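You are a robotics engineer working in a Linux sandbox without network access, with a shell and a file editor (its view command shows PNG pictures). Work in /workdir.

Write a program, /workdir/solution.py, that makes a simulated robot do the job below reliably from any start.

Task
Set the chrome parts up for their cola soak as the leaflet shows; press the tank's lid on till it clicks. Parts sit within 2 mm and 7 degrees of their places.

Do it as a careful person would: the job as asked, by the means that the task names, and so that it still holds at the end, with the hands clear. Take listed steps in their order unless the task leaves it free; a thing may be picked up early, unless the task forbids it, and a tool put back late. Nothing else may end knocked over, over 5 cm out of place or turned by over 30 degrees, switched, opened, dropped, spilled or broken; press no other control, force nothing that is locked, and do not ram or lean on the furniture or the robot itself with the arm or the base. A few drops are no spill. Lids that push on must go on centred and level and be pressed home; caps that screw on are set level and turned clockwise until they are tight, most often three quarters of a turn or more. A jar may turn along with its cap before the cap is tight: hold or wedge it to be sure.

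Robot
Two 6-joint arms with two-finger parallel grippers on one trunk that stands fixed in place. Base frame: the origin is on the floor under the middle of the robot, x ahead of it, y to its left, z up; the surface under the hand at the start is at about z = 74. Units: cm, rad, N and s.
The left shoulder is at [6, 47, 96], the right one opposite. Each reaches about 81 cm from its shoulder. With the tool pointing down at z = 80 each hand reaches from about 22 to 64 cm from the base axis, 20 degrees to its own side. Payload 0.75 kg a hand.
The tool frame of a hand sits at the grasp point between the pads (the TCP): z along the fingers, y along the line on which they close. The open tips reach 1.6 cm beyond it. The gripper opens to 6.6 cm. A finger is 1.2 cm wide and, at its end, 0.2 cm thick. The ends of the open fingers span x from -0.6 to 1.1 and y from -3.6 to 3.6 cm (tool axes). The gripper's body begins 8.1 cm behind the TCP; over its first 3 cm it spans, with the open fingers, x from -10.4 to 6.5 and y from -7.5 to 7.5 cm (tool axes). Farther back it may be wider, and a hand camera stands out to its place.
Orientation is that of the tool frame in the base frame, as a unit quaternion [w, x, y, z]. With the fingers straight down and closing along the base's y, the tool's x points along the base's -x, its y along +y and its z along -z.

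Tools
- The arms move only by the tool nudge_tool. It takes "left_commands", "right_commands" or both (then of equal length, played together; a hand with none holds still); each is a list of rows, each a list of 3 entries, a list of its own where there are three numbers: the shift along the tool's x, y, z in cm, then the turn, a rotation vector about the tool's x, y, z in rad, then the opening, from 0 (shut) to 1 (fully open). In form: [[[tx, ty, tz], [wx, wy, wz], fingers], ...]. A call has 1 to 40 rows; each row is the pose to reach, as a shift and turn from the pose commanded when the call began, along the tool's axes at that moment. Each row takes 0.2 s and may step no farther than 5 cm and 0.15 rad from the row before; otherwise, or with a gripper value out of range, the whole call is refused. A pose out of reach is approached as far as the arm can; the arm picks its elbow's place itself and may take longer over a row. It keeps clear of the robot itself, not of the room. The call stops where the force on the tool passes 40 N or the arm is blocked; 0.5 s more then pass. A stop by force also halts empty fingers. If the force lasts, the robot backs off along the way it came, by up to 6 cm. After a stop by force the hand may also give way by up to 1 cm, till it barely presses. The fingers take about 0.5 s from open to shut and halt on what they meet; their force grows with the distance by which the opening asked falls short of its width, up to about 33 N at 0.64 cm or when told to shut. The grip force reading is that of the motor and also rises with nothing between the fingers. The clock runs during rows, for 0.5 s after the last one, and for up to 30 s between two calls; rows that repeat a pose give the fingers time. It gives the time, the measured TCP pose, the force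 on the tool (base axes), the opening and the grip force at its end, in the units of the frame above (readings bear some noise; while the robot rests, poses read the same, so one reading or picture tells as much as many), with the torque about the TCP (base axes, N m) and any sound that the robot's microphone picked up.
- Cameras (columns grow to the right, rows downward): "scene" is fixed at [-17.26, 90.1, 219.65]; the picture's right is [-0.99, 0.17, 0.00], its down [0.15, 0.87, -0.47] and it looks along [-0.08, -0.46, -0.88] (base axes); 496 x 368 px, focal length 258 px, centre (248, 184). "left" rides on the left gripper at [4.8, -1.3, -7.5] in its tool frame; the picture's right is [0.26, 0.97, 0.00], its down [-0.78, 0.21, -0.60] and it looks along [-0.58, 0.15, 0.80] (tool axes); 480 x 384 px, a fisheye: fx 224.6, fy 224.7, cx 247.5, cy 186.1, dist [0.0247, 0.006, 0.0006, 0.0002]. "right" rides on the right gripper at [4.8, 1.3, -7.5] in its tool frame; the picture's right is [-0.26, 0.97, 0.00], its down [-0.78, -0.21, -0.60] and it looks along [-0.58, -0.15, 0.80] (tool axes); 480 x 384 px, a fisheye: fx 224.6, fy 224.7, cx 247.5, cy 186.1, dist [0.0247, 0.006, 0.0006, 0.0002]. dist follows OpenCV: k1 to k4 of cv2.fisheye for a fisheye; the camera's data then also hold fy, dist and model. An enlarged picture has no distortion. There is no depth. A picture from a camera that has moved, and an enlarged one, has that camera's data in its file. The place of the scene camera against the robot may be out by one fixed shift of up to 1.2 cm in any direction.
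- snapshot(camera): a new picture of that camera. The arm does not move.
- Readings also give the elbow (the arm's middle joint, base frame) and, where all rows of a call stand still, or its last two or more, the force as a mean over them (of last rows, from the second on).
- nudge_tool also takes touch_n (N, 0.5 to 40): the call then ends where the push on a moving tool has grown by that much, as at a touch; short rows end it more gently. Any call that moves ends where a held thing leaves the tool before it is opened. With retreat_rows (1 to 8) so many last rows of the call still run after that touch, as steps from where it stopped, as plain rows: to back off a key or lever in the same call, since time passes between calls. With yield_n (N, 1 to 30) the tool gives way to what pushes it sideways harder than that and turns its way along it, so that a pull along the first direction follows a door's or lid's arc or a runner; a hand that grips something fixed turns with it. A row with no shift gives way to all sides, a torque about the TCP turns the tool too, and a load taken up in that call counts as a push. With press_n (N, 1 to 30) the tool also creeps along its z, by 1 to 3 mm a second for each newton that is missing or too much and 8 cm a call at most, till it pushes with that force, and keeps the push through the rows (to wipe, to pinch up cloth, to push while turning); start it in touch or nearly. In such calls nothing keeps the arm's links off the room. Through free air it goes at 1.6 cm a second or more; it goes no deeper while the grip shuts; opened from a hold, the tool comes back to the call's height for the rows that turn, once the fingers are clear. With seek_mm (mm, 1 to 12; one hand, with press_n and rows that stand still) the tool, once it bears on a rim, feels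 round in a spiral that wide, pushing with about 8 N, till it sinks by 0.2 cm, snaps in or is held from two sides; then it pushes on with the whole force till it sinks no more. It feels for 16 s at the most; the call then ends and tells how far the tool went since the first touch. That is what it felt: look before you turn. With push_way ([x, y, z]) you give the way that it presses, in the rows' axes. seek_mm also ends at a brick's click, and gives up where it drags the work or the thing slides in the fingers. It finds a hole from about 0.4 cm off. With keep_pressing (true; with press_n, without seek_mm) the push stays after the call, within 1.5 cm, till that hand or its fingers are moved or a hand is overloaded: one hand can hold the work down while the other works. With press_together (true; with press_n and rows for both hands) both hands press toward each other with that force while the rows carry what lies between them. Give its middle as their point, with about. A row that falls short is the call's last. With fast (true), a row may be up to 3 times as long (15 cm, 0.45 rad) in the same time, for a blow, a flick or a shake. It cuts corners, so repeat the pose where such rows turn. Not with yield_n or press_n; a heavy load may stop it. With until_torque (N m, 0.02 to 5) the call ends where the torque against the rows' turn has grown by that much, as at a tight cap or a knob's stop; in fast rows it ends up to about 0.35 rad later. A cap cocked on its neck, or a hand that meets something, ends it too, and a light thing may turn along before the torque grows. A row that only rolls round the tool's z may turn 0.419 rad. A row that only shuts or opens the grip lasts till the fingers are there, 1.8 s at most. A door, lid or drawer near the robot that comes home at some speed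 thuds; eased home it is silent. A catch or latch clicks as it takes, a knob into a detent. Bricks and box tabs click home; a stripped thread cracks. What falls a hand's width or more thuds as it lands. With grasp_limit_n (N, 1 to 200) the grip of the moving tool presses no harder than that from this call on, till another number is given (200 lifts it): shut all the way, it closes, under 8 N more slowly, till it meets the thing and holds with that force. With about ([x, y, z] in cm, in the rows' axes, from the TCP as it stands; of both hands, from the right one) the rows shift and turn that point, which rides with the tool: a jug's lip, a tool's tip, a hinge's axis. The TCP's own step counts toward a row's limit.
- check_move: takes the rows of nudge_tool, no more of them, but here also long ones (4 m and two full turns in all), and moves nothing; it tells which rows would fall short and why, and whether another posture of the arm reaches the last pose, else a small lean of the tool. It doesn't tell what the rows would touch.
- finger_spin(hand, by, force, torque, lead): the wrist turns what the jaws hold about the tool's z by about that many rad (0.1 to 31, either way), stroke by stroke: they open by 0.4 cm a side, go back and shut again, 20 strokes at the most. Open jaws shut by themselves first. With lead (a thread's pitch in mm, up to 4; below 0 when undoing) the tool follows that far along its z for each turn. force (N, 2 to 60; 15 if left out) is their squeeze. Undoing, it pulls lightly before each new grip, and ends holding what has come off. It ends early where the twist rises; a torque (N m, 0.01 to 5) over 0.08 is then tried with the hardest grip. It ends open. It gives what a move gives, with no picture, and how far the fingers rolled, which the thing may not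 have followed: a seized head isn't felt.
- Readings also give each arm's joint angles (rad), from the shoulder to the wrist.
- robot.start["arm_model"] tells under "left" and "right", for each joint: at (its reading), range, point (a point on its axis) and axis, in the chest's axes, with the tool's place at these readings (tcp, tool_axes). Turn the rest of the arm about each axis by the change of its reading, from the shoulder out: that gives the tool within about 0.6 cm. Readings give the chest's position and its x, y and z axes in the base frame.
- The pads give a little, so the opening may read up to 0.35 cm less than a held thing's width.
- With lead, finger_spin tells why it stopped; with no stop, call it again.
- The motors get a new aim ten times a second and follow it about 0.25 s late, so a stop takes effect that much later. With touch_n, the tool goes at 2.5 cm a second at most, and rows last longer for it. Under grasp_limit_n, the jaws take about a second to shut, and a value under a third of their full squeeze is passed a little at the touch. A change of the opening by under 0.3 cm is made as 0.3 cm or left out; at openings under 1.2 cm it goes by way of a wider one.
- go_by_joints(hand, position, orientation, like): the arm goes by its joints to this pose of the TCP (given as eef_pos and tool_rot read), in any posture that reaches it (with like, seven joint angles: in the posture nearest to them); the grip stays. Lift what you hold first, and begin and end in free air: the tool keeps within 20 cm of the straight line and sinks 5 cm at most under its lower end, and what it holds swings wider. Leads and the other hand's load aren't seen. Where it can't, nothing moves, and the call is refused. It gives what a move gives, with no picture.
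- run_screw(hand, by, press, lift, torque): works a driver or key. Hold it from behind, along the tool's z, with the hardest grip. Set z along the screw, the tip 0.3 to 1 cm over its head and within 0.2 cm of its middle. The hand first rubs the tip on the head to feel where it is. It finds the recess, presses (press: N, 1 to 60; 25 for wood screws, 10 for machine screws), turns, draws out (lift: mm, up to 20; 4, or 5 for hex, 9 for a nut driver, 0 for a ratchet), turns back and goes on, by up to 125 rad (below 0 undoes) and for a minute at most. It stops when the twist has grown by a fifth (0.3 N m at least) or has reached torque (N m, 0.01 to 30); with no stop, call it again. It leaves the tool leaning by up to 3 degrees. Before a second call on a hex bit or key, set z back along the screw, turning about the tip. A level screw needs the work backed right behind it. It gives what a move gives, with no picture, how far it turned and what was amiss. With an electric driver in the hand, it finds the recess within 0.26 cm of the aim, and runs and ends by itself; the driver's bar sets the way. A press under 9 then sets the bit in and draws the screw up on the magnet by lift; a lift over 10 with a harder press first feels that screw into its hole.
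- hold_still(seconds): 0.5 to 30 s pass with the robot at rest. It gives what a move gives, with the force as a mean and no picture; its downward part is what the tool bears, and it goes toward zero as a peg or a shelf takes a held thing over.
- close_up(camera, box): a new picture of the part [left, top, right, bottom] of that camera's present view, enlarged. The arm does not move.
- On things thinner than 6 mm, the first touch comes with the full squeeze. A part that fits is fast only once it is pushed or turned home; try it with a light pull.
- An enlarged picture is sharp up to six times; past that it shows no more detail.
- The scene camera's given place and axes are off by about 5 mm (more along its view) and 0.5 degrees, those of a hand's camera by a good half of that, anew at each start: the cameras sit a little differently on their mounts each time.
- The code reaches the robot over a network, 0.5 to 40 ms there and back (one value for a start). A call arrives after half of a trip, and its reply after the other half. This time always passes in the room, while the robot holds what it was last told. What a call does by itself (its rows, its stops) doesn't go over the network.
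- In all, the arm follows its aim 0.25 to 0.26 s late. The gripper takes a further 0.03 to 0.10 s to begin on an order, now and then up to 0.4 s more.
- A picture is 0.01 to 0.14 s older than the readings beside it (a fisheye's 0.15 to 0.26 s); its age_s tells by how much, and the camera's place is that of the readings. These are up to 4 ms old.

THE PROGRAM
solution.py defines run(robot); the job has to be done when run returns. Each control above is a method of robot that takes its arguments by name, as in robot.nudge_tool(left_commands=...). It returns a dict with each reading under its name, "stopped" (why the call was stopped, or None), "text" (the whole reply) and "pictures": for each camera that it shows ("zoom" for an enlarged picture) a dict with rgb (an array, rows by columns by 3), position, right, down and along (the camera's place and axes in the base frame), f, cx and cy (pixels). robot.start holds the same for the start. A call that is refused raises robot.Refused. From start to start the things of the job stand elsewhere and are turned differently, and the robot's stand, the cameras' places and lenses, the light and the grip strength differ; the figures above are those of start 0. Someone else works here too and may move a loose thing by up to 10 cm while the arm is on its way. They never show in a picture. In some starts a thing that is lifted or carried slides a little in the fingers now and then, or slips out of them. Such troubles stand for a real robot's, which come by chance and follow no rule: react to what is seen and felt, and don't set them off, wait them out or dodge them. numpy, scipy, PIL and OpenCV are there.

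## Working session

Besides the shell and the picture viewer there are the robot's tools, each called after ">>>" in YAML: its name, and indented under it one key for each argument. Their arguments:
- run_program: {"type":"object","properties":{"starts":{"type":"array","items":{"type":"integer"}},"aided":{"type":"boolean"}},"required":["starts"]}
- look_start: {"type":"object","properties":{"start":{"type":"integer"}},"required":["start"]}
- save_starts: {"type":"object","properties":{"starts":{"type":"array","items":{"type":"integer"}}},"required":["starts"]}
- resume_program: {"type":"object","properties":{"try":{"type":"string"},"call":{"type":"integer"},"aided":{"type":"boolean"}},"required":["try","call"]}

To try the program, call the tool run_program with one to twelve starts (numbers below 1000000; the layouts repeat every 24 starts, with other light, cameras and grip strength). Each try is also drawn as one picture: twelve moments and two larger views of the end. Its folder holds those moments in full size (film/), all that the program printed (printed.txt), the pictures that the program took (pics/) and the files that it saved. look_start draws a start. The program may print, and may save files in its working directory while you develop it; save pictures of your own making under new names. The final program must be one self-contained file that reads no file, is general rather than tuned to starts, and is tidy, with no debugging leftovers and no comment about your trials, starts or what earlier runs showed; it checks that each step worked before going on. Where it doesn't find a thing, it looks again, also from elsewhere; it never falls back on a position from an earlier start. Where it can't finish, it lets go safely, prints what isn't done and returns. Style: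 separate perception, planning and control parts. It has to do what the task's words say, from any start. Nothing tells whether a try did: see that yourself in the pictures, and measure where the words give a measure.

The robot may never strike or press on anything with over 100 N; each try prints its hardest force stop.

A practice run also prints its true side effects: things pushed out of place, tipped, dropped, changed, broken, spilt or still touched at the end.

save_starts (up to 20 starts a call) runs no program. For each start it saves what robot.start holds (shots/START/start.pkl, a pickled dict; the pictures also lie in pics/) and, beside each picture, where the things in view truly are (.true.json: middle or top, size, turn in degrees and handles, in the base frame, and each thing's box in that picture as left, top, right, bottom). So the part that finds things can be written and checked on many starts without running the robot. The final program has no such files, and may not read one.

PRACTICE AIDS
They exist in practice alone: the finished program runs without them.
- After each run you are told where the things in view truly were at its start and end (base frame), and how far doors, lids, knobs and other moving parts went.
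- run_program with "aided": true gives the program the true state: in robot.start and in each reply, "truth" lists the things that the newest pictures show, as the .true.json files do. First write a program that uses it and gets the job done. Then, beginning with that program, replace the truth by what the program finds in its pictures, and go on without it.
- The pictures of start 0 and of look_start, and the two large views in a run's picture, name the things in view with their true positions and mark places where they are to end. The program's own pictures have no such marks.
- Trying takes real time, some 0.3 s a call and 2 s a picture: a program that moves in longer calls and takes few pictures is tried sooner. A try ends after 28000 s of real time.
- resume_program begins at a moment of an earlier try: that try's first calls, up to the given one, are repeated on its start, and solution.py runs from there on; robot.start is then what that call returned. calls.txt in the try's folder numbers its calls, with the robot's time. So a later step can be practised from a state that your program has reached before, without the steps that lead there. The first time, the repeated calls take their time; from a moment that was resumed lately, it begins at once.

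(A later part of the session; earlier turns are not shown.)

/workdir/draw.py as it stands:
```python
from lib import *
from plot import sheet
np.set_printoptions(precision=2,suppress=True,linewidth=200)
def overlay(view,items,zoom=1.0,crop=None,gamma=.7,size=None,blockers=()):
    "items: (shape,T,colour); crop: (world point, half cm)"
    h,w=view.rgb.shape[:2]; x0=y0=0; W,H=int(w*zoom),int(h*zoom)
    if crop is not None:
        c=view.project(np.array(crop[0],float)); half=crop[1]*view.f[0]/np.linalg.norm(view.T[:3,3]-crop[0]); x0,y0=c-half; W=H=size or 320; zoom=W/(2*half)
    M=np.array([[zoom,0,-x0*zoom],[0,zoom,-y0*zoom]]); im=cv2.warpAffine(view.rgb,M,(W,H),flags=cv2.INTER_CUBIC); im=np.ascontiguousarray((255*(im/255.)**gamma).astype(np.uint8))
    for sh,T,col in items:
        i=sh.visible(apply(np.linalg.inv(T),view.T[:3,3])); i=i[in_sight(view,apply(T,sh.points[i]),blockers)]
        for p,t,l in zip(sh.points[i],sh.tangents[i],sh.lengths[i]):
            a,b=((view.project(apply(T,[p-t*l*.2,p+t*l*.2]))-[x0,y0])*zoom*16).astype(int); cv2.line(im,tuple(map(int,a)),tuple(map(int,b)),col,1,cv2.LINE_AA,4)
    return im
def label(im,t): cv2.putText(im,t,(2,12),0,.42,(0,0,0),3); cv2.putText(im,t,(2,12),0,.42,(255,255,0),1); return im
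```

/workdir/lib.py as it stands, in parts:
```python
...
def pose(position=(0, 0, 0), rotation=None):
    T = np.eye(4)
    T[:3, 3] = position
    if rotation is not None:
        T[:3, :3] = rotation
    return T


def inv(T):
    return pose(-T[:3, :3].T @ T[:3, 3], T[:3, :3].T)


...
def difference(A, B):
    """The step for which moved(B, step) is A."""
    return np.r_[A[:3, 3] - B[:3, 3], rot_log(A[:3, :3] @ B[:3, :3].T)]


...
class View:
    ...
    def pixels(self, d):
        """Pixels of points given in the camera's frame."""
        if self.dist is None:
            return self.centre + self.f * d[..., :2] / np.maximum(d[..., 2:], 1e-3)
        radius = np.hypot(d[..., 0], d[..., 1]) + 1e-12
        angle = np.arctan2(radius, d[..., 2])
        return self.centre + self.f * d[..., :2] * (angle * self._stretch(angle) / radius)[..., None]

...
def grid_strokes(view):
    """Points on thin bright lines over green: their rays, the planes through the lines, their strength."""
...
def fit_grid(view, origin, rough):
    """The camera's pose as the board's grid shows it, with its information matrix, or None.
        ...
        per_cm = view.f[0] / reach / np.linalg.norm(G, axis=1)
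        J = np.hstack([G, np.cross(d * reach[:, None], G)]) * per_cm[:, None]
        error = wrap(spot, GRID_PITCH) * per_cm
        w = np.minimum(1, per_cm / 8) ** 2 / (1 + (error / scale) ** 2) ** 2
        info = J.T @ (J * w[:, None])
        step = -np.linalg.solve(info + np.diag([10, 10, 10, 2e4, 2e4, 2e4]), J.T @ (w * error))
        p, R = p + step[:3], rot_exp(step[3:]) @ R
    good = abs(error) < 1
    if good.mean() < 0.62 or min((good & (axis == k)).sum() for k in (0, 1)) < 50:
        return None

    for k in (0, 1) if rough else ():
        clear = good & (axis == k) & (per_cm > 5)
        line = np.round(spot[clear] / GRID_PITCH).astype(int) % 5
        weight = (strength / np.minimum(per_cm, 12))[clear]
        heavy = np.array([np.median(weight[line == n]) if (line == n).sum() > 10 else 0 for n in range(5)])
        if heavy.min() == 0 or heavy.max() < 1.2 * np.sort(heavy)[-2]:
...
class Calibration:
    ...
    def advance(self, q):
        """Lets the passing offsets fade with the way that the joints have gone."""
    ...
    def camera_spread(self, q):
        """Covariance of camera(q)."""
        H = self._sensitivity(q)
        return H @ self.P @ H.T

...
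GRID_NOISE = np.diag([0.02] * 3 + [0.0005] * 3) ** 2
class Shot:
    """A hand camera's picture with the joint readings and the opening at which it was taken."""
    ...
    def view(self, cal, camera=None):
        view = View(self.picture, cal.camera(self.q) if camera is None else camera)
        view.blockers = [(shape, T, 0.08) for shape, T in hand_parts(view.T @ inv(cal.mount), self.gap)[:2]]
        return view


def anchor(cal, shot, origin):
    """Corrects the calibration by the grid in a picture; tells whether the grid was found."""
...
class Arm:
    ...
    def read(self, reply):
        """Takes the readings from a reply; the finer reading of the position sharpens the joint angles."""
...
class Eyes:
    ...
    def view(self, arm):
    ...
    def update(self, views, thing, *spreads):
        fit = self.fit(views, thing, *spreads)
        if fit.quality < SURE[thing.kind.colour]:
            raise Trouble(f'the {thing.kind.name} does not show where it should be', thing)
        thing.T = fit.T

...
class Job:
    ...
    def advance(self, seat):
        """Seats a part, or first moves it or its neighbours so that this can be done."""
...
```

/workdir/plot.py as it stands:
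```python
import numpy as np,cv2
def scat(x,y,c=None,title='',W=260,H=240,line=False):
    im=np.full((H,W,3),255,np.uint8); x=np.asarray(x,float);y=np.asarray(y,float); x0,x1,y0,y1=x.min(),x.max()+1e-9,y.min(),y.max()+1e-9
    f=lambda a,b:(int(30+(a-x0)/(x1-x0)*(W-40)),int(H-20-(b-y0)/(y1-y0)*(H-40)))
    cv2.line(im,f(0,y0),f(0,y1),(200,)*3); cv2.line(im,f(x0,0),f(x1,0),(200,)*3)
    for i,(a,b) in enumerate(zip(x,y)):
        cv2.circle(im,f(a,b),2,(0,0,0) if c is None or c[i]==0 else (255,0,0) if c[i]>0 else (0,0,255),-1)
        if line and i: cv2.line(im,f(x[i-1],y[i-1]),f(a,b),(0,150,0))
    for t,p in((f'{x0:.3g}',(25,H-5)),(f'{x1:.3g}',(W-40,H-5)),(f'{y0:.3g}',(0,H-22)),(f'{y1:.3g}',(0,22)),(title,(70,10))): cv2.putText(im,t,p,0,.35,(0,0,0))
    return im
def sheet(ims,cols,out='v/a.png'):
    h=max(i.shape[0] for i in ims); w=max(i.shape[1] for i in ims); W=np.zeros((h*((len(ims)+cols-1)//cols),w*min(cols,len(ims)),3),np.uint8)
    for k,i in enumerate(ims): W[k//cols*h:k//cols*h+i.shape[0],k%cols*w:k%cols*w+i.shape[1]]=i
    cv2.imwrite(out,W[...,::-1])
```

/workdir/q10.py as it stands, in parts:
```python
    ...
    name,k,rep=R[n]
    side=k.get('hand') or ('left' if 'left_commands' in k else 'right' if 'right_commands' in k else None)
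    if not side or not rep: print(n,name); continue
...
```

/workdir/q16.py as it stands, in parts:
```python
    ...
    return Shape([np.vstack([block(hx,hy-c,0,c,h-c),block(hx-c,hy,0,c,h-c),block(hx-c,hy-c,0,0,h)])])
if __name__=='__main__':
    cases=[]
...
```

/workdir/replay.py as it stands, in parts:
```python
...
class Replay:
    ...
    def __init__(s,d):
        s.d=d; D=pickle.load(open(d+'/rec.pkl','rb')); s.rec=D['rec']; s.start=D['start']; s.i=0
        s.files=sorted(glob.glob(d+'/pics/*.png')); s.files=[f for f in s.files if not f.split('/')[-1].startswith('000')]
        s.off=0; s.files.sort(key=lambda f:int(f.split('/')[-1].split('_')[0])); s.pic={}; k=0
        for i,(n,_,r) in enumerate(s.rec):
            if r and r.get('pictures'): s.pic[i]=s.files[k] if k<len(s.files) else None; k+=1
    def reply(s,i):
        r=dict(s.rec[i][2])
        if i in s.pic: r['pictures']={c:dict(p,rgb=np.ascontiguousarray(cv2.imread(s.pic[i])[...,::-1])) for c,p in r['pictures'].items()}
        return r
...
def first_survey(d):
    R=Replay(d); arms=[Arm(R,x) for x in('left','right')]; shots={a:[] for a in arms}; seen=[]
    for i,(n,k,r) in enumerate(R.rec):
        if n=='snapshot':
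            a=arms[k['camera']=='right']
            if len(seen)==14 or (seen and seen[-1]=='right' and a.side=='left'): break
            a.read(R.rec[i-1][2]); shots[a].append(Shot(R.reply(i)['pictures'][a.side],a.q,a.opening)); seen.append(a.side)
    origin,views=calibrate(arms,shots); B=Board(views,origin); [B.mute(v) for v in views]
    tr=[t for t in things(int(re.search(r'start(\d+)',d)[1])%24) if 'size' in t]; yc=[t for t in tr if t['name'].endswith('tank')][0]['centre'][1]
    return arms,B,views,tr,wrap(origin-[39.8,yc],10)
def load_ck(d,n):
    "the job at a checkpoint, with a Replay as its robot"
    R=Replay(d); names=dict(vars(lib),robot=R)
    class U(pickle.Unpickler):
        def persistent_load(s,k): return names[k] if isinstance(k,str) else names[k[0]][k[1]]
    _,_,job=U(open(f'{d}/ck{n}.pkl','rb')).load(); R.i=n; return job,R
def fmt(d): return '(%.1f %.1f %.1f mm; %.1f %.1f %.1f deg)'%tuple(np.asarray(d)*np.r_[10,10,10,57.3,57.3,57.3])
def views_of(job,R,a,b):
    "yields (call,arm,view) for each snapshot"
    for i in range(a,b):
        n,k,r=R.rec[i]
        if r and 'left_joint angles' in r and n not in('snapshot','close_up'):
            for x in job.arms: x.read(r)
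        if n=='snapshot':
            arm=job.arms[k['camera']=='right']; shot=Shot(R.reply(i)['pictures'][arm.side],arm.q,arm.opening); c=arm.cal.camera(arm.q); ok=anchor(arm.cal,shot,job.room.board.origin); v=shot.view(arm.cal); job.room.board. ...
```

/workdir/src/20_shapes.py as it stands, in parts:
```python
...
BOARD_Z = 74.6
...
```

```bash
cd /workdir && for r in runs/03[024]*; do echo -n "${r#runs/} $(grep -c 'anchor False' $r/log.txt)/$(grep -c 'anchor' $r/log.txt); "; done; echo; cat > q25.py <<'EOF'
from replay import *
from plot import sheet
import sys,inspect
src=inspect.getsource(lib.fit_grid).replace("    if good.mean() < 0.62","    DBG.update(good=good,axis=axis,rays=rays,error=error,p=p,R=R,per_cm=per_cm)\n    if good.mean() < 0.62"); lib.DBG=DBG={}; exec(src,vars(lib))
ims=[]
for run,n,m in eval(sys.argv[1]):
    job,R=load_ck('runs/'+run,n)
    for i,arm,v in views_of(job,R,n,m):
        g=DBG['good']; print(run,i,arm.side,v.ok,len(g),'%.2f'%g.mean(),[(g&(DBG['axis']==k)).sum() for k in(0,1)],fmt(difference(pose(DBG['p']+[*job.room.board.origin,BOARD_Z],DBG['R']),v.T)))
        im=v.rgb.copy()
        for u,ok in zip(v.pixels(DBG['rays']),g): im[int(u[1]+.5),int(u[0]+.5)]=(0,0,255) if ok else (255,0,0)
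        ims.append(cv2.resize(im,None,fx=1.6,fy=1.6,interpolation=cv2.INTER_NEAREST))
sheet(ims[:4],2)
EOF
python3 q25.py "[('034_start24',193,205),('034_start24',1188,1199)]"
```

```text
030_start10 4/60; 030_start11 11/117; 030_start13 4/235; 030_start14 5/62; 030_start15 4/74; 030_start16 4/78; 032_start17 5/61; 032_start18 2/96; 032_start19 0/49; 032_start20 4/72; 032_start21 7/67; 032_start23 9/67; 034_start24 35/344; 034_start25 2/59; 034_start26 3/57; 034_start27 6/63; 034_start28 6/96; 034_start29 4/79; 034_start30 7/74; 034_start31 2/67; 034_start32 9/60; 034_start33 35/282; 
034_start24 198 left True 2838 0.93 [np.int64(1432), np.int64(1220)] (0.1 -0.1 0.0 mm; 0.0 0.0 0.0 deg)
034_start24 204 right False 2261 0.96 [np.int64(1093), np.int64(1073)] (1.0 12.3 0.5 mm; -0.6 0.7 -0.9 deg)
034_start24 1192 left False 3581 0.44 [np.int64(1064), np.int64(529)] (-16.7 -8.8 13.3 mm; -2.9 1.8 -1.1 deg)
034_start24 1198 right False 3808 0.57 [np.int64(1242), np.int64(933)] (-18.3 -15.6 0.2 mm; -0.3 1.7 -0.6 deg)
```

View /workdir/v/a.png

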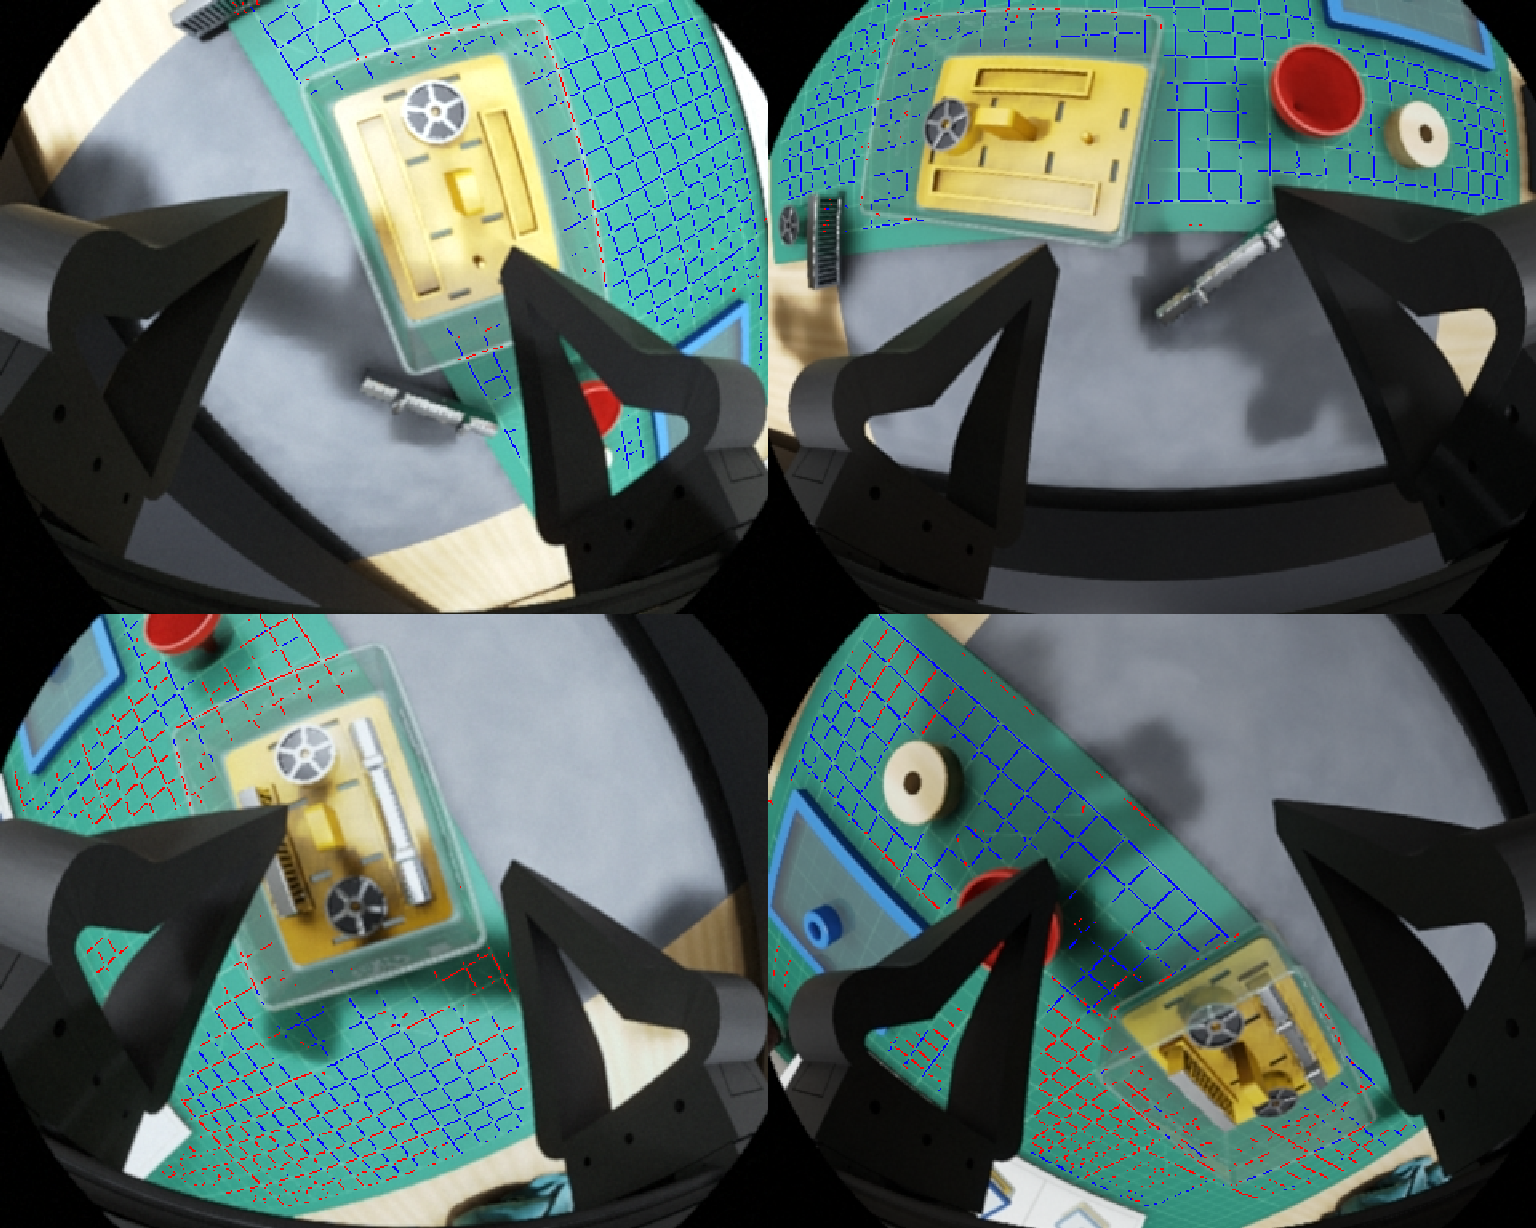

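```bash
cd /workdir && cat > anc.py <<'EOF'
# collects all anchor situations of a run: picture, predicted camera, spread
from replay import *
import sys,os
def situations(d):
    ns=sorted(int(f.split('ck')[-1][:-4]) for f in glob.glob(d+'/ck*.pkl')); ns=[n for n in ns if n>0]
    for a,b in zip(ns,ns[1:]):
        job,R=load_ck(d,a)
        if job.room.board is None: continue
        for i in range(a,b):
            n,k,r=R.rec[i]
            if r and 'left_joint angles' in r and n not in('snapshot','close_up'):
                side=k.get('hand') or ('left' if 'left_commands' in k else 'right' if 'right_commands' in k else R.rec[i+1][1].get('camera'))
                job.arms[side=='right'].read(r)
            if n=='snapshot':
                arm=job.arms[k['camera']=='right']; shot=Shot(R.reply(i)['pictures'][arm.side],arm.q,arm.opening); arm.cal.advance(shot.q)
                yield i+1,arm,shot,job.room.board.origin
if __name__=='__main__':
  for d in sys.argv[1:]:
    for i,arm,shot,origin in situations(d):
        v=shot.view(arm.cal); S=arm.cal.camera_spread(shot.q); T0=v.T
        if anchor(arm.cal,shot,origin): continue
        out=[]
        for rough in (False,True):
            f=fit_grid(v,origin,rough)
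            if f: m=difference(f[0],T0); out.append(fmt(m)+' m%.0f'%(m@np.linalg.solve(S+np.linalg.inv(4*f[1])+17*GRID_NOISE,m)))
            else: out.append('-')
        print(d[5:],i,arm.side[0],'n',len(grid_strokes(v)[0]),'z%.0f'%T0[2,3],'sd %.1f'%(10*np.trace(S[:3,:3])**.5),*out,flush=True)
EOF
(python3 anc.py runs/034_start24 > v/o1.txt & python3 anc.py runs/034_start27 runs/034_start30 runs/034_start32 runs/032_start23 > v/o2.txt; wait); head -24 v/o1.txt; cat v/o2.txt
```

```text
034_start24 96 l n 3587 z97 sd 5.9 (-0.8 -1.1 -0.4 mm; 0.1 -0.1 -0.1 deg) m0 -
034_start24 145 l n 3991 z97 sd 5.5 (-0.3 -0.7 -0.1 mm; 0.0 -0.0 -0.1 deg) m0 -
034_start24 151 r n 3019 z97 sd 6.5 (1.1 12.0 0.8 mm; -0.6 0.8 -0.9 deg) m72 (1.1 12.0 0.8 mm; -0.6 0.8 -0.9 deg) m72
034_start24 204 r n 3183 z98 sd 6.6 (1.0 12.3 0.6 mm; -0.6 0.8 -0.9 deg) m74 (1.0 12.3 0.5 mm; -0.6 0.7 -0.9 deg) m74
034_start24 246 r n 2708 z98 sd 4.3 (5.3 8.6 1.7 mm; -0.0 -0.5 -0.2 deg) m60 (5.4 8.7 1.9 mm; -0.1 -0.5 -0.2 deg) m63
034_start24 254 r n 3267 z97 sd 6.2 (4.1 12.8 0.0 mm; -0.5 0.7 -1.1 deg) m121 (4.1 12.8 0.0 mm; -0.5 0.7 -1.1 deg) m122
034_start24 354 r n 3359 z97 sd 5.9 (5.1 12.6 0.3 mm; -0.3 0.4 -1.8 deg) m153 (5.1 12.6 0.3 mm; -0.3 0.4 -1.8 deg) m153
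034_start24 512 r n 3017 z98 sd 5.0 (8.8 1.2 -0.4 mm; 0.2 -0.0 0.1 deg) m58 (-11.2 1.2 -0.4 mm; 0.2 -0.0 0.1 deg) m81
034_start24 529 l n 4457 z98 sd 5.5 (-0.2 -0.3 -0.1 mm; 0.1 0.1 0.1 deg) m0 -
034_start24 535 r n 3237 z97 sd 5.9 (4.9 12.8 0.3 mm; -0.2 0.4 -1.7 deg) m154 (4.9 12.8 0.2 mm; -0.2 0.4 -1.7 deg) m154
034_start24 540 r n 1620 z94 sd 5.5 (4.2 -4.7 -0.6 mm; 0.3 0.9 -1.2 deg) m6 -
034_start24 635 l n 4492 z97 sd 5.5 (-0.1 -0.2 0.2 mm; 0.1 0.0 -0.0 deg) m0 -
034_start24 815 l n 4437 z98 sd 5.4 (-0.0 -0.3 0.0 mm; 0.0 0.1 0.0 deg) m0 -
034_start24 876 r n 3452 z97 sd 5.5 (5.2 7.1 0.3 mm; -0.4 -0.2 -0.1 deg) m71 (5.2 7.1 0.3 mm; -0.5 -0.2 -0.1 deg) m71
034_start24 1038 l n 711 z90 sd 5.7 (-0.3 -0.5 1.3 mm; 0.4 0.4 0.1 deg) m2 -
034_start24 1145 r n 1860 z86 sd 5.4 (-7.9 -10.4 -7.3 mm; 0.9 -2.4 0.3 deg) m191 (-7.9 -10.4 -7.3 mm; 0.9 -2.4 0.3 deg) m191
034_start24 1175 r n 3155 z98 sd 4.9 (9.6 1.3 -0.6 mm; 0.1 0.0 0.2 deg) m72 (-10.4 1.3 -0.6 mm; 0.1 0.0 0.2 deg) m65
034_start24 1192 l n 4733 z98 sd 5.4 (-0.1 -0.4 0.2 mm; 0.1 0.0 0.0 deg) m0 -
034_start24 1198 r n 5211 z95 sd 5.0 (-3.7 1.7 -1.5 mm; 0.4 0.1 -0.4 deg) m4 -
034_start24 1210 r n 4443 z97 sd 6.2 (7.0 7.9 0.6 mm; -0.4 0.1 -1.4 deg) m115 (7.0 7.9 0.6 mm; -0.4 0.1 -1.4 deg) m115
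034_start24 1260 l n 4690 z98 sd 5.4 (-0.1 -0.3 0.1 mm; 0.0 0.0 0.1 deg) m0 -
034_start24 1271 r n 3742 z98 sd 5.1 (7.4 10.6 1.8 mm; -0.5 0.0 -1.6 deg) m169 (7.4 10.6 1.8 mm; -0.5 -0.0 -1.6 deg) m169
034_start24 1327 l n 4727 z98 sd 5.4 (-0.1 -0.4 0.3 mm; 0.0 0.1 0.0 deg) m0 -
034_start24 1338 r n 3609 z97 sd 5.1 (7.6 10.4 2.1 mm; -0.5 0.0 -1.4 deg) m166 (7.6 10.4 2.1 mm; -0.6 0.0 -1.4 deg) m167
034_start27 488 l n 2958 z93 sd 5.6 (0.4 -0.1 0.1 mm; -0.0 0.0 -0.0 deg) m0 -
034_start27 577 r n 2474 z86 sd 5.9 (-0.2 1.4 -1.7 mm; -0.2 0.2 0.2 deg) m1 -
034_start27 589 r n 910 z90 sd 6.5 (-0.3 1.3 -2.6 mm; -0.3 -0.1 -0.1 deg) m3 -
034_start27 594 r n 772 z89 sd 6.6 (-0.1 1.5 -2.4 mm; -0.4 -0.1 -0.1 deg) m3 -
034_start27 610 r n 384 z87 sd 6.6 (0.1 1.3 -2.2 mm; -0.3 -0.0 -0.1 deg) m3 -
034_start27 628 l n 193 z92 sd 5.6 - -
034_start30 163 l n 3529 z98 sd 5.4 (0.1 0.3 -0.1 mm; -0.0 0.1 -0.0 deg) m0 -
034_start30 340 r n 5442 z94 sd 5.3 (-1.1 -0.4 -0.5 mm; 0.1 -0.2 0.0 deg) m2 -
034_start30 478 r n 5359 z94 sd 5.1 (-0.7 -0.8 -0.3 mm; 0.2 -0.2 0.0 deg) m2 -
034_start30 527 l n 4763 z98 sd 5.1 (0.7 -0.4 0.3 mm; -0.1 -0.0 0.0 deg) m0 -
034_start30 533 r n 5370 z95 sd 5.2 (-0.7 -0.8 -0.5 mm; 0.2 -0.2 -0.0 deg) m2 -
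034_start30 564 r n 2761 z95 sd 6.7 (-0.3 0.3 -0.3 mm; 0.2 0.2 0.1 deg) m0 -
034_start30 571 r n 2623 z93 sd 6.8 (-0.5 0.3 -0.2 mm; 0.1 0.1 0.1 deg) m0 -
034_start32 165 l n 3327 z93 sd 5.3 (0.6 0.9 -0.2 mm; -0.3 -0.2 -0.0 deg) m1 -
034_start32 210 r n 5452 z98 sd 5.1 (3.1 -0.5 -0.0 mm; -0.2 0.9 -0.3 deg) m8 -
034_start32 247 r n 870 z89 sd 7.0 (0.2 -0.0 -0.6 mm; -0.4 0.1 0.0 deg) m1 -
034_start32 340 r n 945 z89 sd 6.8 (0.7 -0.3 -0.4 mm; -0.3 0.1 0.0 deg) m1 -
034_start32 457 r n 814 z90 sd 5.1 (1.2 -1.4 -0.4 mm; 0.2 0.0 0.2 deg) m1 -
034_start32 470 r n 2552 z93 sd 6.3 (0.6 -0.0 -0.3 mm; -0.3 0.1 -0.1 deg) m1 -
034_start32 478 r n 1848 z88 sd 6.3 (0.2 -0.0 -0.5 mm; -0.3 -0.0 -0.1 deg) m1 (0.2 -40.0 -0.5 mm; -0.3 -0.0 -0.1 deg) m507
034_start32 488 r n 1658 z87 sd 6.4 (0.1 0.3 -0.7 mm; -0.2 -0.1 -0.0 deg) m1 -
034_start32 518 r n 3716 z94 sd 5.2 (1.4 0.1 0.2 mm; -0.2 -0.0 -0.1 deg) m1 -
032_start23 122 r n 452 z86 sd 5.0 (0.5 -1.1 0.6 mm; -0.0 0.4 0.0 deg) m1 -
032_start23 136 r n 2168 z91 sd 5.1 (-0.1 -0.4 -0.3 mm; -0.2 0.2 -0.0 deg) m0 -
032_start23 163 r n 4343 z98 sd 5.5 (-0.1 0.0 0.2 mm; 0.1 0.0 0.1 deg) m0 -
032_start23 223 r n 1034 z89 sd 5.2 (0.4 -0.2 -1.0 mm; -0.3 -0.1 -0.2 deg) m0 -
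032_start23 277 l n 4340 z97 sd 6.8 (-0.4 -0.7 0.1 mm; -0.1 0.1 0.0 deg) m0 -
032_start23 538 r n 2990 z93 sd 5.8 (-0.1 0.1 -0.1 mm; 0.0 -0.1 0.0 deg) m0 -
032_start23 549 r n 1758 z87 sd 6.0 (0.0 0.2 -0.2 mm; -0.1 -0.0 0.0 deg) m0 (0.0 20.2 -0.2 mm; -0.1 -0.0 0.0 deg) m149
```

```bash
cd /workdir && wc -l src/*.py && cat src/55_calibrate.py && cat src/50_kin.py
```

```text
   107 src/10_geometry.py
   164 src/20_shapes.py
   152 src/25_kinds.py
   129 src/30_view.py
   135 src/35_fit.py
   172 src/40_find.py
    92 src/45_detect.py
   143 src/50_kin.py
    63 src/55_calibrate.py
    70 src/60_room.py
   248 src/65_plan.py
   198 src/70_arm.py
   151 src/75_eyes.py
   242 src/80_hands.py
   224 src/90_job.py
  2290 total


GRID_NOISE = np.diag([0.02] * 3 + [0.0005] * 3) ** 2


class Shot:
    """A hand camera's picture with the joint readings and the opening at which it was taken."""

    def __init__(self, picture, q, gap):
        self.picture, self.q, self.gap = picture, q, gap

    def view(self, cal, camera=None):
        view = View(self.picture, cal.camera(self.q) if camera is None else camera)
        view.blockers = [(shape, T, 0.08) for shape, T in hand_parts(view.T @ inv(cal.mount), self.gap)[:2]]
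        return view


def anchor(cal, shot, origin):
    """Corrects the calibration by the grid in a picture; tells whether the grid was found."""
    cal.advance(shot.q)
    spread = cal.camera_spread(shot.q)
    view = shot.view(cal)
    for rough in (False, True)[int(np.trace(spread[:3, :3]) > 0.5 ** 2):]:
        found = fit_grid(view, origin, rough)
        if found:
            noise = np.linalg.inv(4 * found[1]) + GRID_NOISE
            miss = difference(found[0], view.T)
            if miss @ np.linalg.solve(spread + noise + 16 * GRID_NOISE, miss) < 60:
                cal.see_camera(shot.q, found[0], noise)
                return True
    return False


def calibrate_arm(kinematics, side, shots):
    """An arm's calibration against the grid, up to a shift by whole heavy lines, and each shot's camera pose."""
    nominal = inv(camera_mount(side))
    tips = fit_shape(OPEN_TIPS, nominal, [View(shot.picture, np.eye(4)) for shot in shots[:6]],
                     spread_of(np.eye(3), 0.25, 0.3, -nominal[:3, 3]))
    for first in range(len(shots)):
        cal = Calibration(kinematics, side)
        cal.see_mount(inv(tips.T), np.diag([0.05] * 3 + [0.3 * DEG] * 3) ** 2)
        cameras = {}
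        for shot in (shots[first:] + shots[:first]) * 2:
            if shot not in cameras and anchor(cal, shot, (0, 0)):
                cameras[shot] = cal.camera(shot.q)
        if len(cameras) >= 0.6 * len(shots):
            return cal, cameras
    raise Trouble(f'the {side} camera does not make out the grid on the board')


def calibrate(arms, shots):
    """Calibrates both arms in one world frame; returns a crossing of heavy grid lines and the views."""
    results = [calibrate_arm(arm.kin, arm.side, shots[arm]) for arm in arms]
    period = 5 * GRID_PITCH
    phase = np.mean([np.exp(-2j * np.pi * cal.x[12:14] / period) for cal, _ in results], 0)
    origin = np.angle(phase) * period / (2 * np.pi)
    views = []
    for arm, (cal, cameras) in zip(arms, results):
        shift = np.r_[wrap(cal.x[12:14] + origin, period) - cal.x[12:14], 0]
        cal.x[12:15] += shift
        arm.cal = cal
        views += [shot.view(cal, shifted(camera, shift)) for shot, camera in cameras.items()]
    return origin, views


# ======================================================================================
# Planning: the arm's kinematics and calibration
# ======================================================================================

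JOINTS = [0, 1, 3, 4, 5, 6]  # the model's third joint is fixed


class Kinematics:
    """Forward and inverse kinematics of one arm in the base frame."""

    def __init__(self, model, chest):
        points = np.array(model['point'], float)
        upper = points[3] - points[1]
        self.shoulder = points[1] + chest
        self.upper = np.linalg.norm(upper)
        self.fore = np.linalg.norm(points[5] - points[3])
        self.hand = np.linalg.norm(model['tcp'] - points[5])
        self.bend = np.arccos(upper[2] / self.upper) - model['at'][1]
        self.sign = np.sign(model['axis'][0][2])

    def chain(self, q):
        """The tool's pose, and each joint's axis and a point on it."""
        turn = rot_z(self.sign * q[0])
        elbow = self.shoulder + turn @ rot_y(q[1] + self.bend)[:, 2] * self.upper
        fore = turn @ rot_y(q[1] + q[2])
        wrist = elbow + fore[:, 2] * self.fore
        rolled = fore @ rot_z(self.sign * q[3])
        R = rolled @ rot_y(q[4]) @ rot_z(self.sign * q[5])
        axes = np.array([self.sign * UP, turn[:, 1], turn[:, 1], self.sign * fore[:, 2], rolled[:, 1],
                         self.sign * R[:, 2]])
        return (pose(wrist + R[:, 2] * self.hand, R), axes,
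                np.array([self.shoulder, self.shoulder, elbow, wrist, wrist, wrist]))

    def forward(self, q):
        return self.chain(q)[0]

    def jacobian(self, q, point=None):
        T, axes, points = self.chain(q)
        return np.hstack([np.cross(axes, (T[:3, 3] if point is None else point) - points), axes]).T

    def inverse(self, T):
        """Joint angles (elbow up, wrist bent down) for one pose or many; out of reach, the stretched arm."""
        d = T[..., :3, 3] - self.hand * T[..., :3, 2] - self.shoulder
        span, azimuth = np.linalg.norm(d, axis=-1), np.arctan2(d[..., 1], d[..., 0])
        elbow = np.arccos(np.clip((span ** 2 - self.upper ** 2 - self.fore ** 2) / (2 * self.upper * self.fore), -1, 1))
        lean = (np.arccos(d[..., 2] / span)
                - np.arctan2(self.fore * np.sin(elbow), self.upper + self.fore * np.cos(elbow)))
        ca, sa, cp, sp = np.cos(azimuth), np.sin(azimuth), np.cos(lean + elbow), np.sin(lean + elbow)
        fore = np.stack([ca * cp, sa * cp, -sp, -sa, ca, 0 * ca, ca * sp, sa * sp, cp], -1)
        M = fore.reshape(span.shape + (3, 3)) @ T[..., :3, :3]
        return np.stack([self.sign * azimuth, lean - self.bend, elbow + self.bend,
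                         self.sign * np.arctan2(M[..., 1, 2], M[..., 0, 2]), np.arccos(np.clip(M[..., 2, 2], -1, 1)),
                         self.sign * np.arctan2(M[..., 2, 1], -M[..., 2, 0])], -1)


def strain(q):
    """How near postures are to the ends of the arm's reach and to its singular poses; inf beyond them."""
    _, lift, elbow, twist, bend, roll = np.moveaxis(q, -1, 0)
    allowed = (lift < 1.15) & (abs(elbow - 1.7) < 1.15) & (abs(twist) < 2.2) & (abs(bend - 1.2) < 0.9) & (abs(roll) < 2.9)
    excess = [(1.02 - elbow) / 0.26, abs(twist) / 1.5, (0.8 - bend) / 0.5, (bend - 1.85) / 0.25, (abs(roll) - 2.6) / 0.3]
    return np.where(allowed, (np.maximum(excess, 0) ** 2).sum(0), np.inf)


def camera_mount(side):
    """The hand camera's nominal pose in the tool frame."""
    s = 1 if side == 'left' else -1
    axes = np.array([[0.26 * s, 0.97, 0], [-0.78, 0.21 * s, -0.60], [-0.58, 0.15 * s, 0.80]]).T
    return pose((4.8, -1.3 * s, -7.5), Rotation.from_matrix(axes).as_matrix())


class Calibration:
    """Kalman filter that turns an arm's joint readings into true poses in the world frame.

    State: lasting joint offsets, passing joint offsets, the shoulder's shift, the camera mount's error."""

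    PASSING = np.array([0.4, 0.3, 0.4, 0.6, 0.5, 0.7]) * DEG

    def __init__(self, kinematics, side):
        self.kin = kinematics
        self.nominal_mount = camera_mount(side)
        self.x = np.zeros(21)
        self.P = np.diag(np.r_[np.array([1.5, 1.5, 2, 3, 3, 3.5]) * DEG, self.PASSING, 5.0, 5.0, 0.3,
                               [0.25] * 3, [0.3 * DEG] * 3] ** 2)
        self.last_q = None

    @property
    def offsets(self):
        return self.x[:6] + self.x[6:12]

    @property
    def mount(self):
        return moved(self.nominal_mount, self.x[15:])

    def tool(self, q):
        return shifted(self.kin.forward(q + self.offsets), self.x[12:15])

    def camera(self, q):
        return self.tool(q) @ self.mount

    def joints(self, T):
        """The readings at which the tool truly stands at T."""
        return self.kin.inverse(shifted(T, -self.x[12:15])) - self.offsets

    def advance(self, q):
        """Lets the passing offsets fade with the way that the joints have gone."""
        if self.last_q is not None:
            keep = np.exp(-np.linalg.norm((q - self.last_q) * [2, 1, 1, 1, 1, 0.5]) / 1.5)
            fade = np.ones(21)
            fade[6:12] = keep
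            self.x *= fade
            self.P *= np.outer(fade, fade)
            self.P[6:12, 6:12] += np.diag(self.PASSING ** 2) * (1 - keep ** 2 + 0.002)
        self.last_q = q

    def _sensitivity(self, q):
        J = self.kin.jacobian(q + self.offsets, self.camera(q)[:3, 3] - self.x[12:15])
        return np.hstack([J, J, np.eye(6)[:, :3], np.kron(np.eye(2), self.tool(q)[:3, :3])])

    def camera_spread(self, q):
        """Covariance of camera(q)."""
        H = self._sensitivity(q)
        return H @ self.P @ H.T

    def _correct(self, H, error, noise):
        gain = self.P @ H.T @ np.linalg.inv(H @ self.P @ H.T + noise)
        self.x = self.x + gain @ error
        self.P = self.P - gain @ H @ self.P
        self.P = (self.P + self.P.T) / 2

    def see_camera(self, q, T, noise):
        """Takes in a measured pose of the camera."""
        x0, P0 = self.x, self.P
        for _ in range(3):
            H = self._sensitivity(q)
            error = difference(T, self.camera(q)) + H @ (self.x - x0)
            self.x, self.P = x0, P0
            self._correct(H, error, noise)

    def see_mount(self, mount, noise):
        """Takes in a measured pose of the camera in the tool frame."""
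        self._correct(np.eye(21)[15:], difference(mount, self.mount), noise)
```

```bash
cd /workdir && cat src/75_eyes.py
```

```text
# ======================================================================================
# Perception on the robot: looking at the room and at single things
# ======================================================================================

SURVEY_SPOTS = np.array([(42, 36), (57, 34), (57, 19), (54, 4), (44, 15), (34, 4), (34, 22)])
SURVEY_HEIGHT = 98.0
WINDOW_HAZE = 2.0  # by how much the lid's window weakens the edges behind it
SURE = dict(yellow=0.2, blue=0.25, red=0.25, wood=0.2, glass=0.2, grey=0.2)  # the least quality of a true fit


class Eyes:
    """Takes pictures with the hands' cameras and keeps the things' poses up to date."""

    def __init__(self, robot, arms, room):
        self.robot, self.arms, self.room = robot, arms, room
        self.rounds = 0

    def shoot(self, arm):
        arm.read(self.robot.hold_still(seconds=0.5))
        return Shot(self.robot.snapshot(camera=arm.side)['pictures'][arm.side], arm.q, arm.opening)

    def view(self, arm):
        shot = self.shoot(arm)
        anchor(arm.cal, shot, self.room.board.origin)
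        view = shot.view(arm.cal)
        view.camera = arm.side
        view.blockers += [(*part, 0.15) for other in self.arms if other is not arm
                          for part in hand_parts(other.T, other.opening)]
        self.room.board.mute(view)
        return view

    def enlarged(self, view, thing):
        """A closer picture of a thing, if it is small in the view that a camera has now."""
        uv = view.project(apply(thing.T, thing.kind.shape.corners))
        size = view.rgb.shape[1::-1]
        half = int(np.ptp(uv, axis=0).max() / 2) + 18
        if half > 130:
            return view
        x, y = np.clip((uv.max(0) + uv.min(0)) / 2, half, np.subtract(size, half)).astype(int).tolist()
        reply = self.robot.close_up(camera=view.camera, box=[x - half, y - half, x + half, y + half])
        closer = View(reply['pictures']['zoom'], view.T)
        closer.blockers = view.blockers
        self.room.board.mute(closer)
        return closer

    def tour(self, arm, take):
        """Takes a picture from each of the spots over one arm's half of the table; each round has other spots."""
        shift = 2.5 * min(self.rounds, 1) * np.array([np.cos(2.4 * self.rounds), np.sin(2.4 * self.rounds)])
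        pictures = []
        for x, y in SURVEY_SPOTS + shift:
            for _, tool in lookouts(arm, (x, y * arm.sign, SURVEY_HEIGHT))[:1]:
                arm.swing(tool)
                pictures.append(take(arm))
        arm.park()
        return pictures

    def survey(self):
        """Views of the whole work area. The first ones also calibrate the arms and show the board."""
        for arm in self.arms:
            arm.park()
        self.rounds += 1
        if self.room.board:
            return [view for arm in self.arms for view in self.tour(arm, self.view)]
        origin, views = calibrate(self.arms, {arm: self.tour(arm, self.shoot) for arm in self.arms})
        self.room.board = Board(views, origin)
        for view in views:
            self.room.board.mute(view)
        return views

    def recheck(self, views):
        """Forgets the things that the views do not show where they were. A loaded tank is sought by its load."""
        room = self.room
        for thing in [thing for thing in room.things if thing.loose and not thing.carrier]:
            marks = [part for part in room.load(thing) if part.kind in (rack_kind, lid_kind)]
            if marks:
                mark = max(marks, key=lambda part: part.T[2, 3])
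                poses = relocated(views, room.board, mark).T @ mark.kind.turns @ inv(mark.local)
                thing.T = levelled(min(poses, key=lambda T: abs(wrap(yaw_of(T) - yaw_of(thing.T)))), BOARD_Z)
            elif fit_in_survey(views, room.board, thing.kind, thing.T).quality < 0.2:
                room.forget(thing)

    def fit(self, views, thing, *spreads):
        """Fits a thing in views, leaving out what other things hide of it. A wider spread has to fit better."""
        blockers = [(LID_FRAME if other.kind is lid_kind else other.kind.body, other.T, 0.1)
                    for other in self.room.things if other is not thing and other.kind is not tank_kind]
        fits = [fit_shape(thing.kind.shape, thing.T, views, spread, blockers) for spread in spreads]
        return max(fits, key=lambda fit: fit.quality * 0.93 ** fits.index(fit))

    def update(self, views, thing, *spreads):
        fit = self.fit(views, thing, *spreads)
        if fit.quality < SURE[thing.kind.colour]:
            raise Trouble(f'the {thing.kind.name} does not show where it should be', thing)
        thing.T = fit.T

    def standing(self, view, thing, *shifts):
        """Sharpens the pose of a thing that stands on the ground or on its host, within about these shifts."""
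        board, upright = self.room.board, tilt_of(thing.T) < 0.5
        turns = [45 * shift / thing.kind.body.radius if thing.kind.period or not upright else 0.01 for shift in shifts]
        if thing.seat:
            thing.local = levelled(thing.local, thing.seat.local[2, 3])
        elif upright and not thing.carrier and not board.astride(thing.kind.body, thing.T):
            thing.T = levelled(thing.T, board.ground(*thing.T[:2, 3]))
        spreads = [spread_of(np.eye(3), (shift, shift, 0.04), (0.4, 0.4, turn)) if thing.carrier
                   else ground_spread(board, thing.kind, thing.T, shift, turn) for shift, turn in zip(shifts, turns)]
        self.update([self.enlarged(view, thing)], thing, *spreads)

    def face_of(self, views, rim):
        """A rim has the same outline either way up; its spokes tell which it is."""
        if abs(rim.T[2, 2]) > 0.8 and any(shows_spokes(view, rim.T) for view in views) != (rim.T[2, 2] > 0):
            rim.T = rim.T @ pose(2 * RIM.middle, UPSIDE_DOWN)

    def contents(self, views, closer):
        """Measures the tank, the rack and its parts in views from two sides, which tell their heights as well."""
        tank, rack = self.room.one(tank_kind), self.room.one(rack_kind)
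        self.update(views, tank, spread_of(np.eye(3), (0.2, 0.2, 0.04), (0.4, 0.4, 1)))
        self.update(closer, rack, spread_of(np.eye(3), (0.2, 0.2, 0.08), (0.6, 0.6, 1.2)))
        for part in self.room.load(rack):
            turns = (0.7, 3, 1) if part.kind in SLOTTED else (4, 4, 0.01)
            part.local = part.nearest_seat()[1]
            self.update(closer, part, spread_of(rack.T[:3, :3], (0.1, 0.1, 0.05), np.minimum(turns, 1)),
                        spread_of(rack.T[:3, :3], (0.2, 0.15, 0.4), turns))
            if chrome_share(closer, part.kind.shape, part.T) < 0.86:
                raise Trouble(f'the {part.kind.name} is not on the rack', part)
            if part.kind is rim_kind:
                self.face_of(closer, part)

    def through_lid(self, view):
        """Sharpens the tank's pose by the rack, which shows through the lid's window. The lid may have drawn it along."""
        tank, rack, lid = (self.room.one(kind) for kind in (tank_kind, rack_kind, lid_kind))
        closer, fits = self.enlarged(view, rack), []
        closer.features = WINDOW_HAZE * edge_features(closer)
        for tank.T in (tank.T, shifted(tank.T, (lid.T - tank.T)[:3, 3] * [1, 1, 0])):
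            fits.append(self.fit([closer], rack, spread_of(np.eye(3), (0.15, 0.15, 0.03), (0.3, 0.3, 1))))
        fit = max(fits, key=lambda fit: fit.quality)
        tank.T = fit.T @ inv(rack.local)
        if fit.quality < SURE['yellow']:
            raise Trouble('the tank does not show where it should be')

    def held(self, view, thing):
        """Measures how a thing sits in the fingers; it may have slid along their faces."""
        tool = thing.carrier.T
        thing.local = moved(thing.gripped, difference(thing.local, thing.gripped) * [1, 0, 1, 0, 1, 0])
        spreads = [spread_of(tool[:3, :3], (shift, 0.03, shift), (1, turn, 1.2), apply(tool, PINCH) - thing.T[:3, 3])
                   for shift, turn in ((0.12, 1.5), (0.35, 1.5), (0.35, 8))]
        self.update([self.enlarged(view, thing)], thing, *spreads)

    def offered(self, view, thing):
        """Measures where a thing is that the other hand holds out."""
        self.update([self.enlarged(view, thing)], thing, spread_of(np.eye(3), 0.2, 1.5, thing.middle - thing.T[:3, 3]))
```

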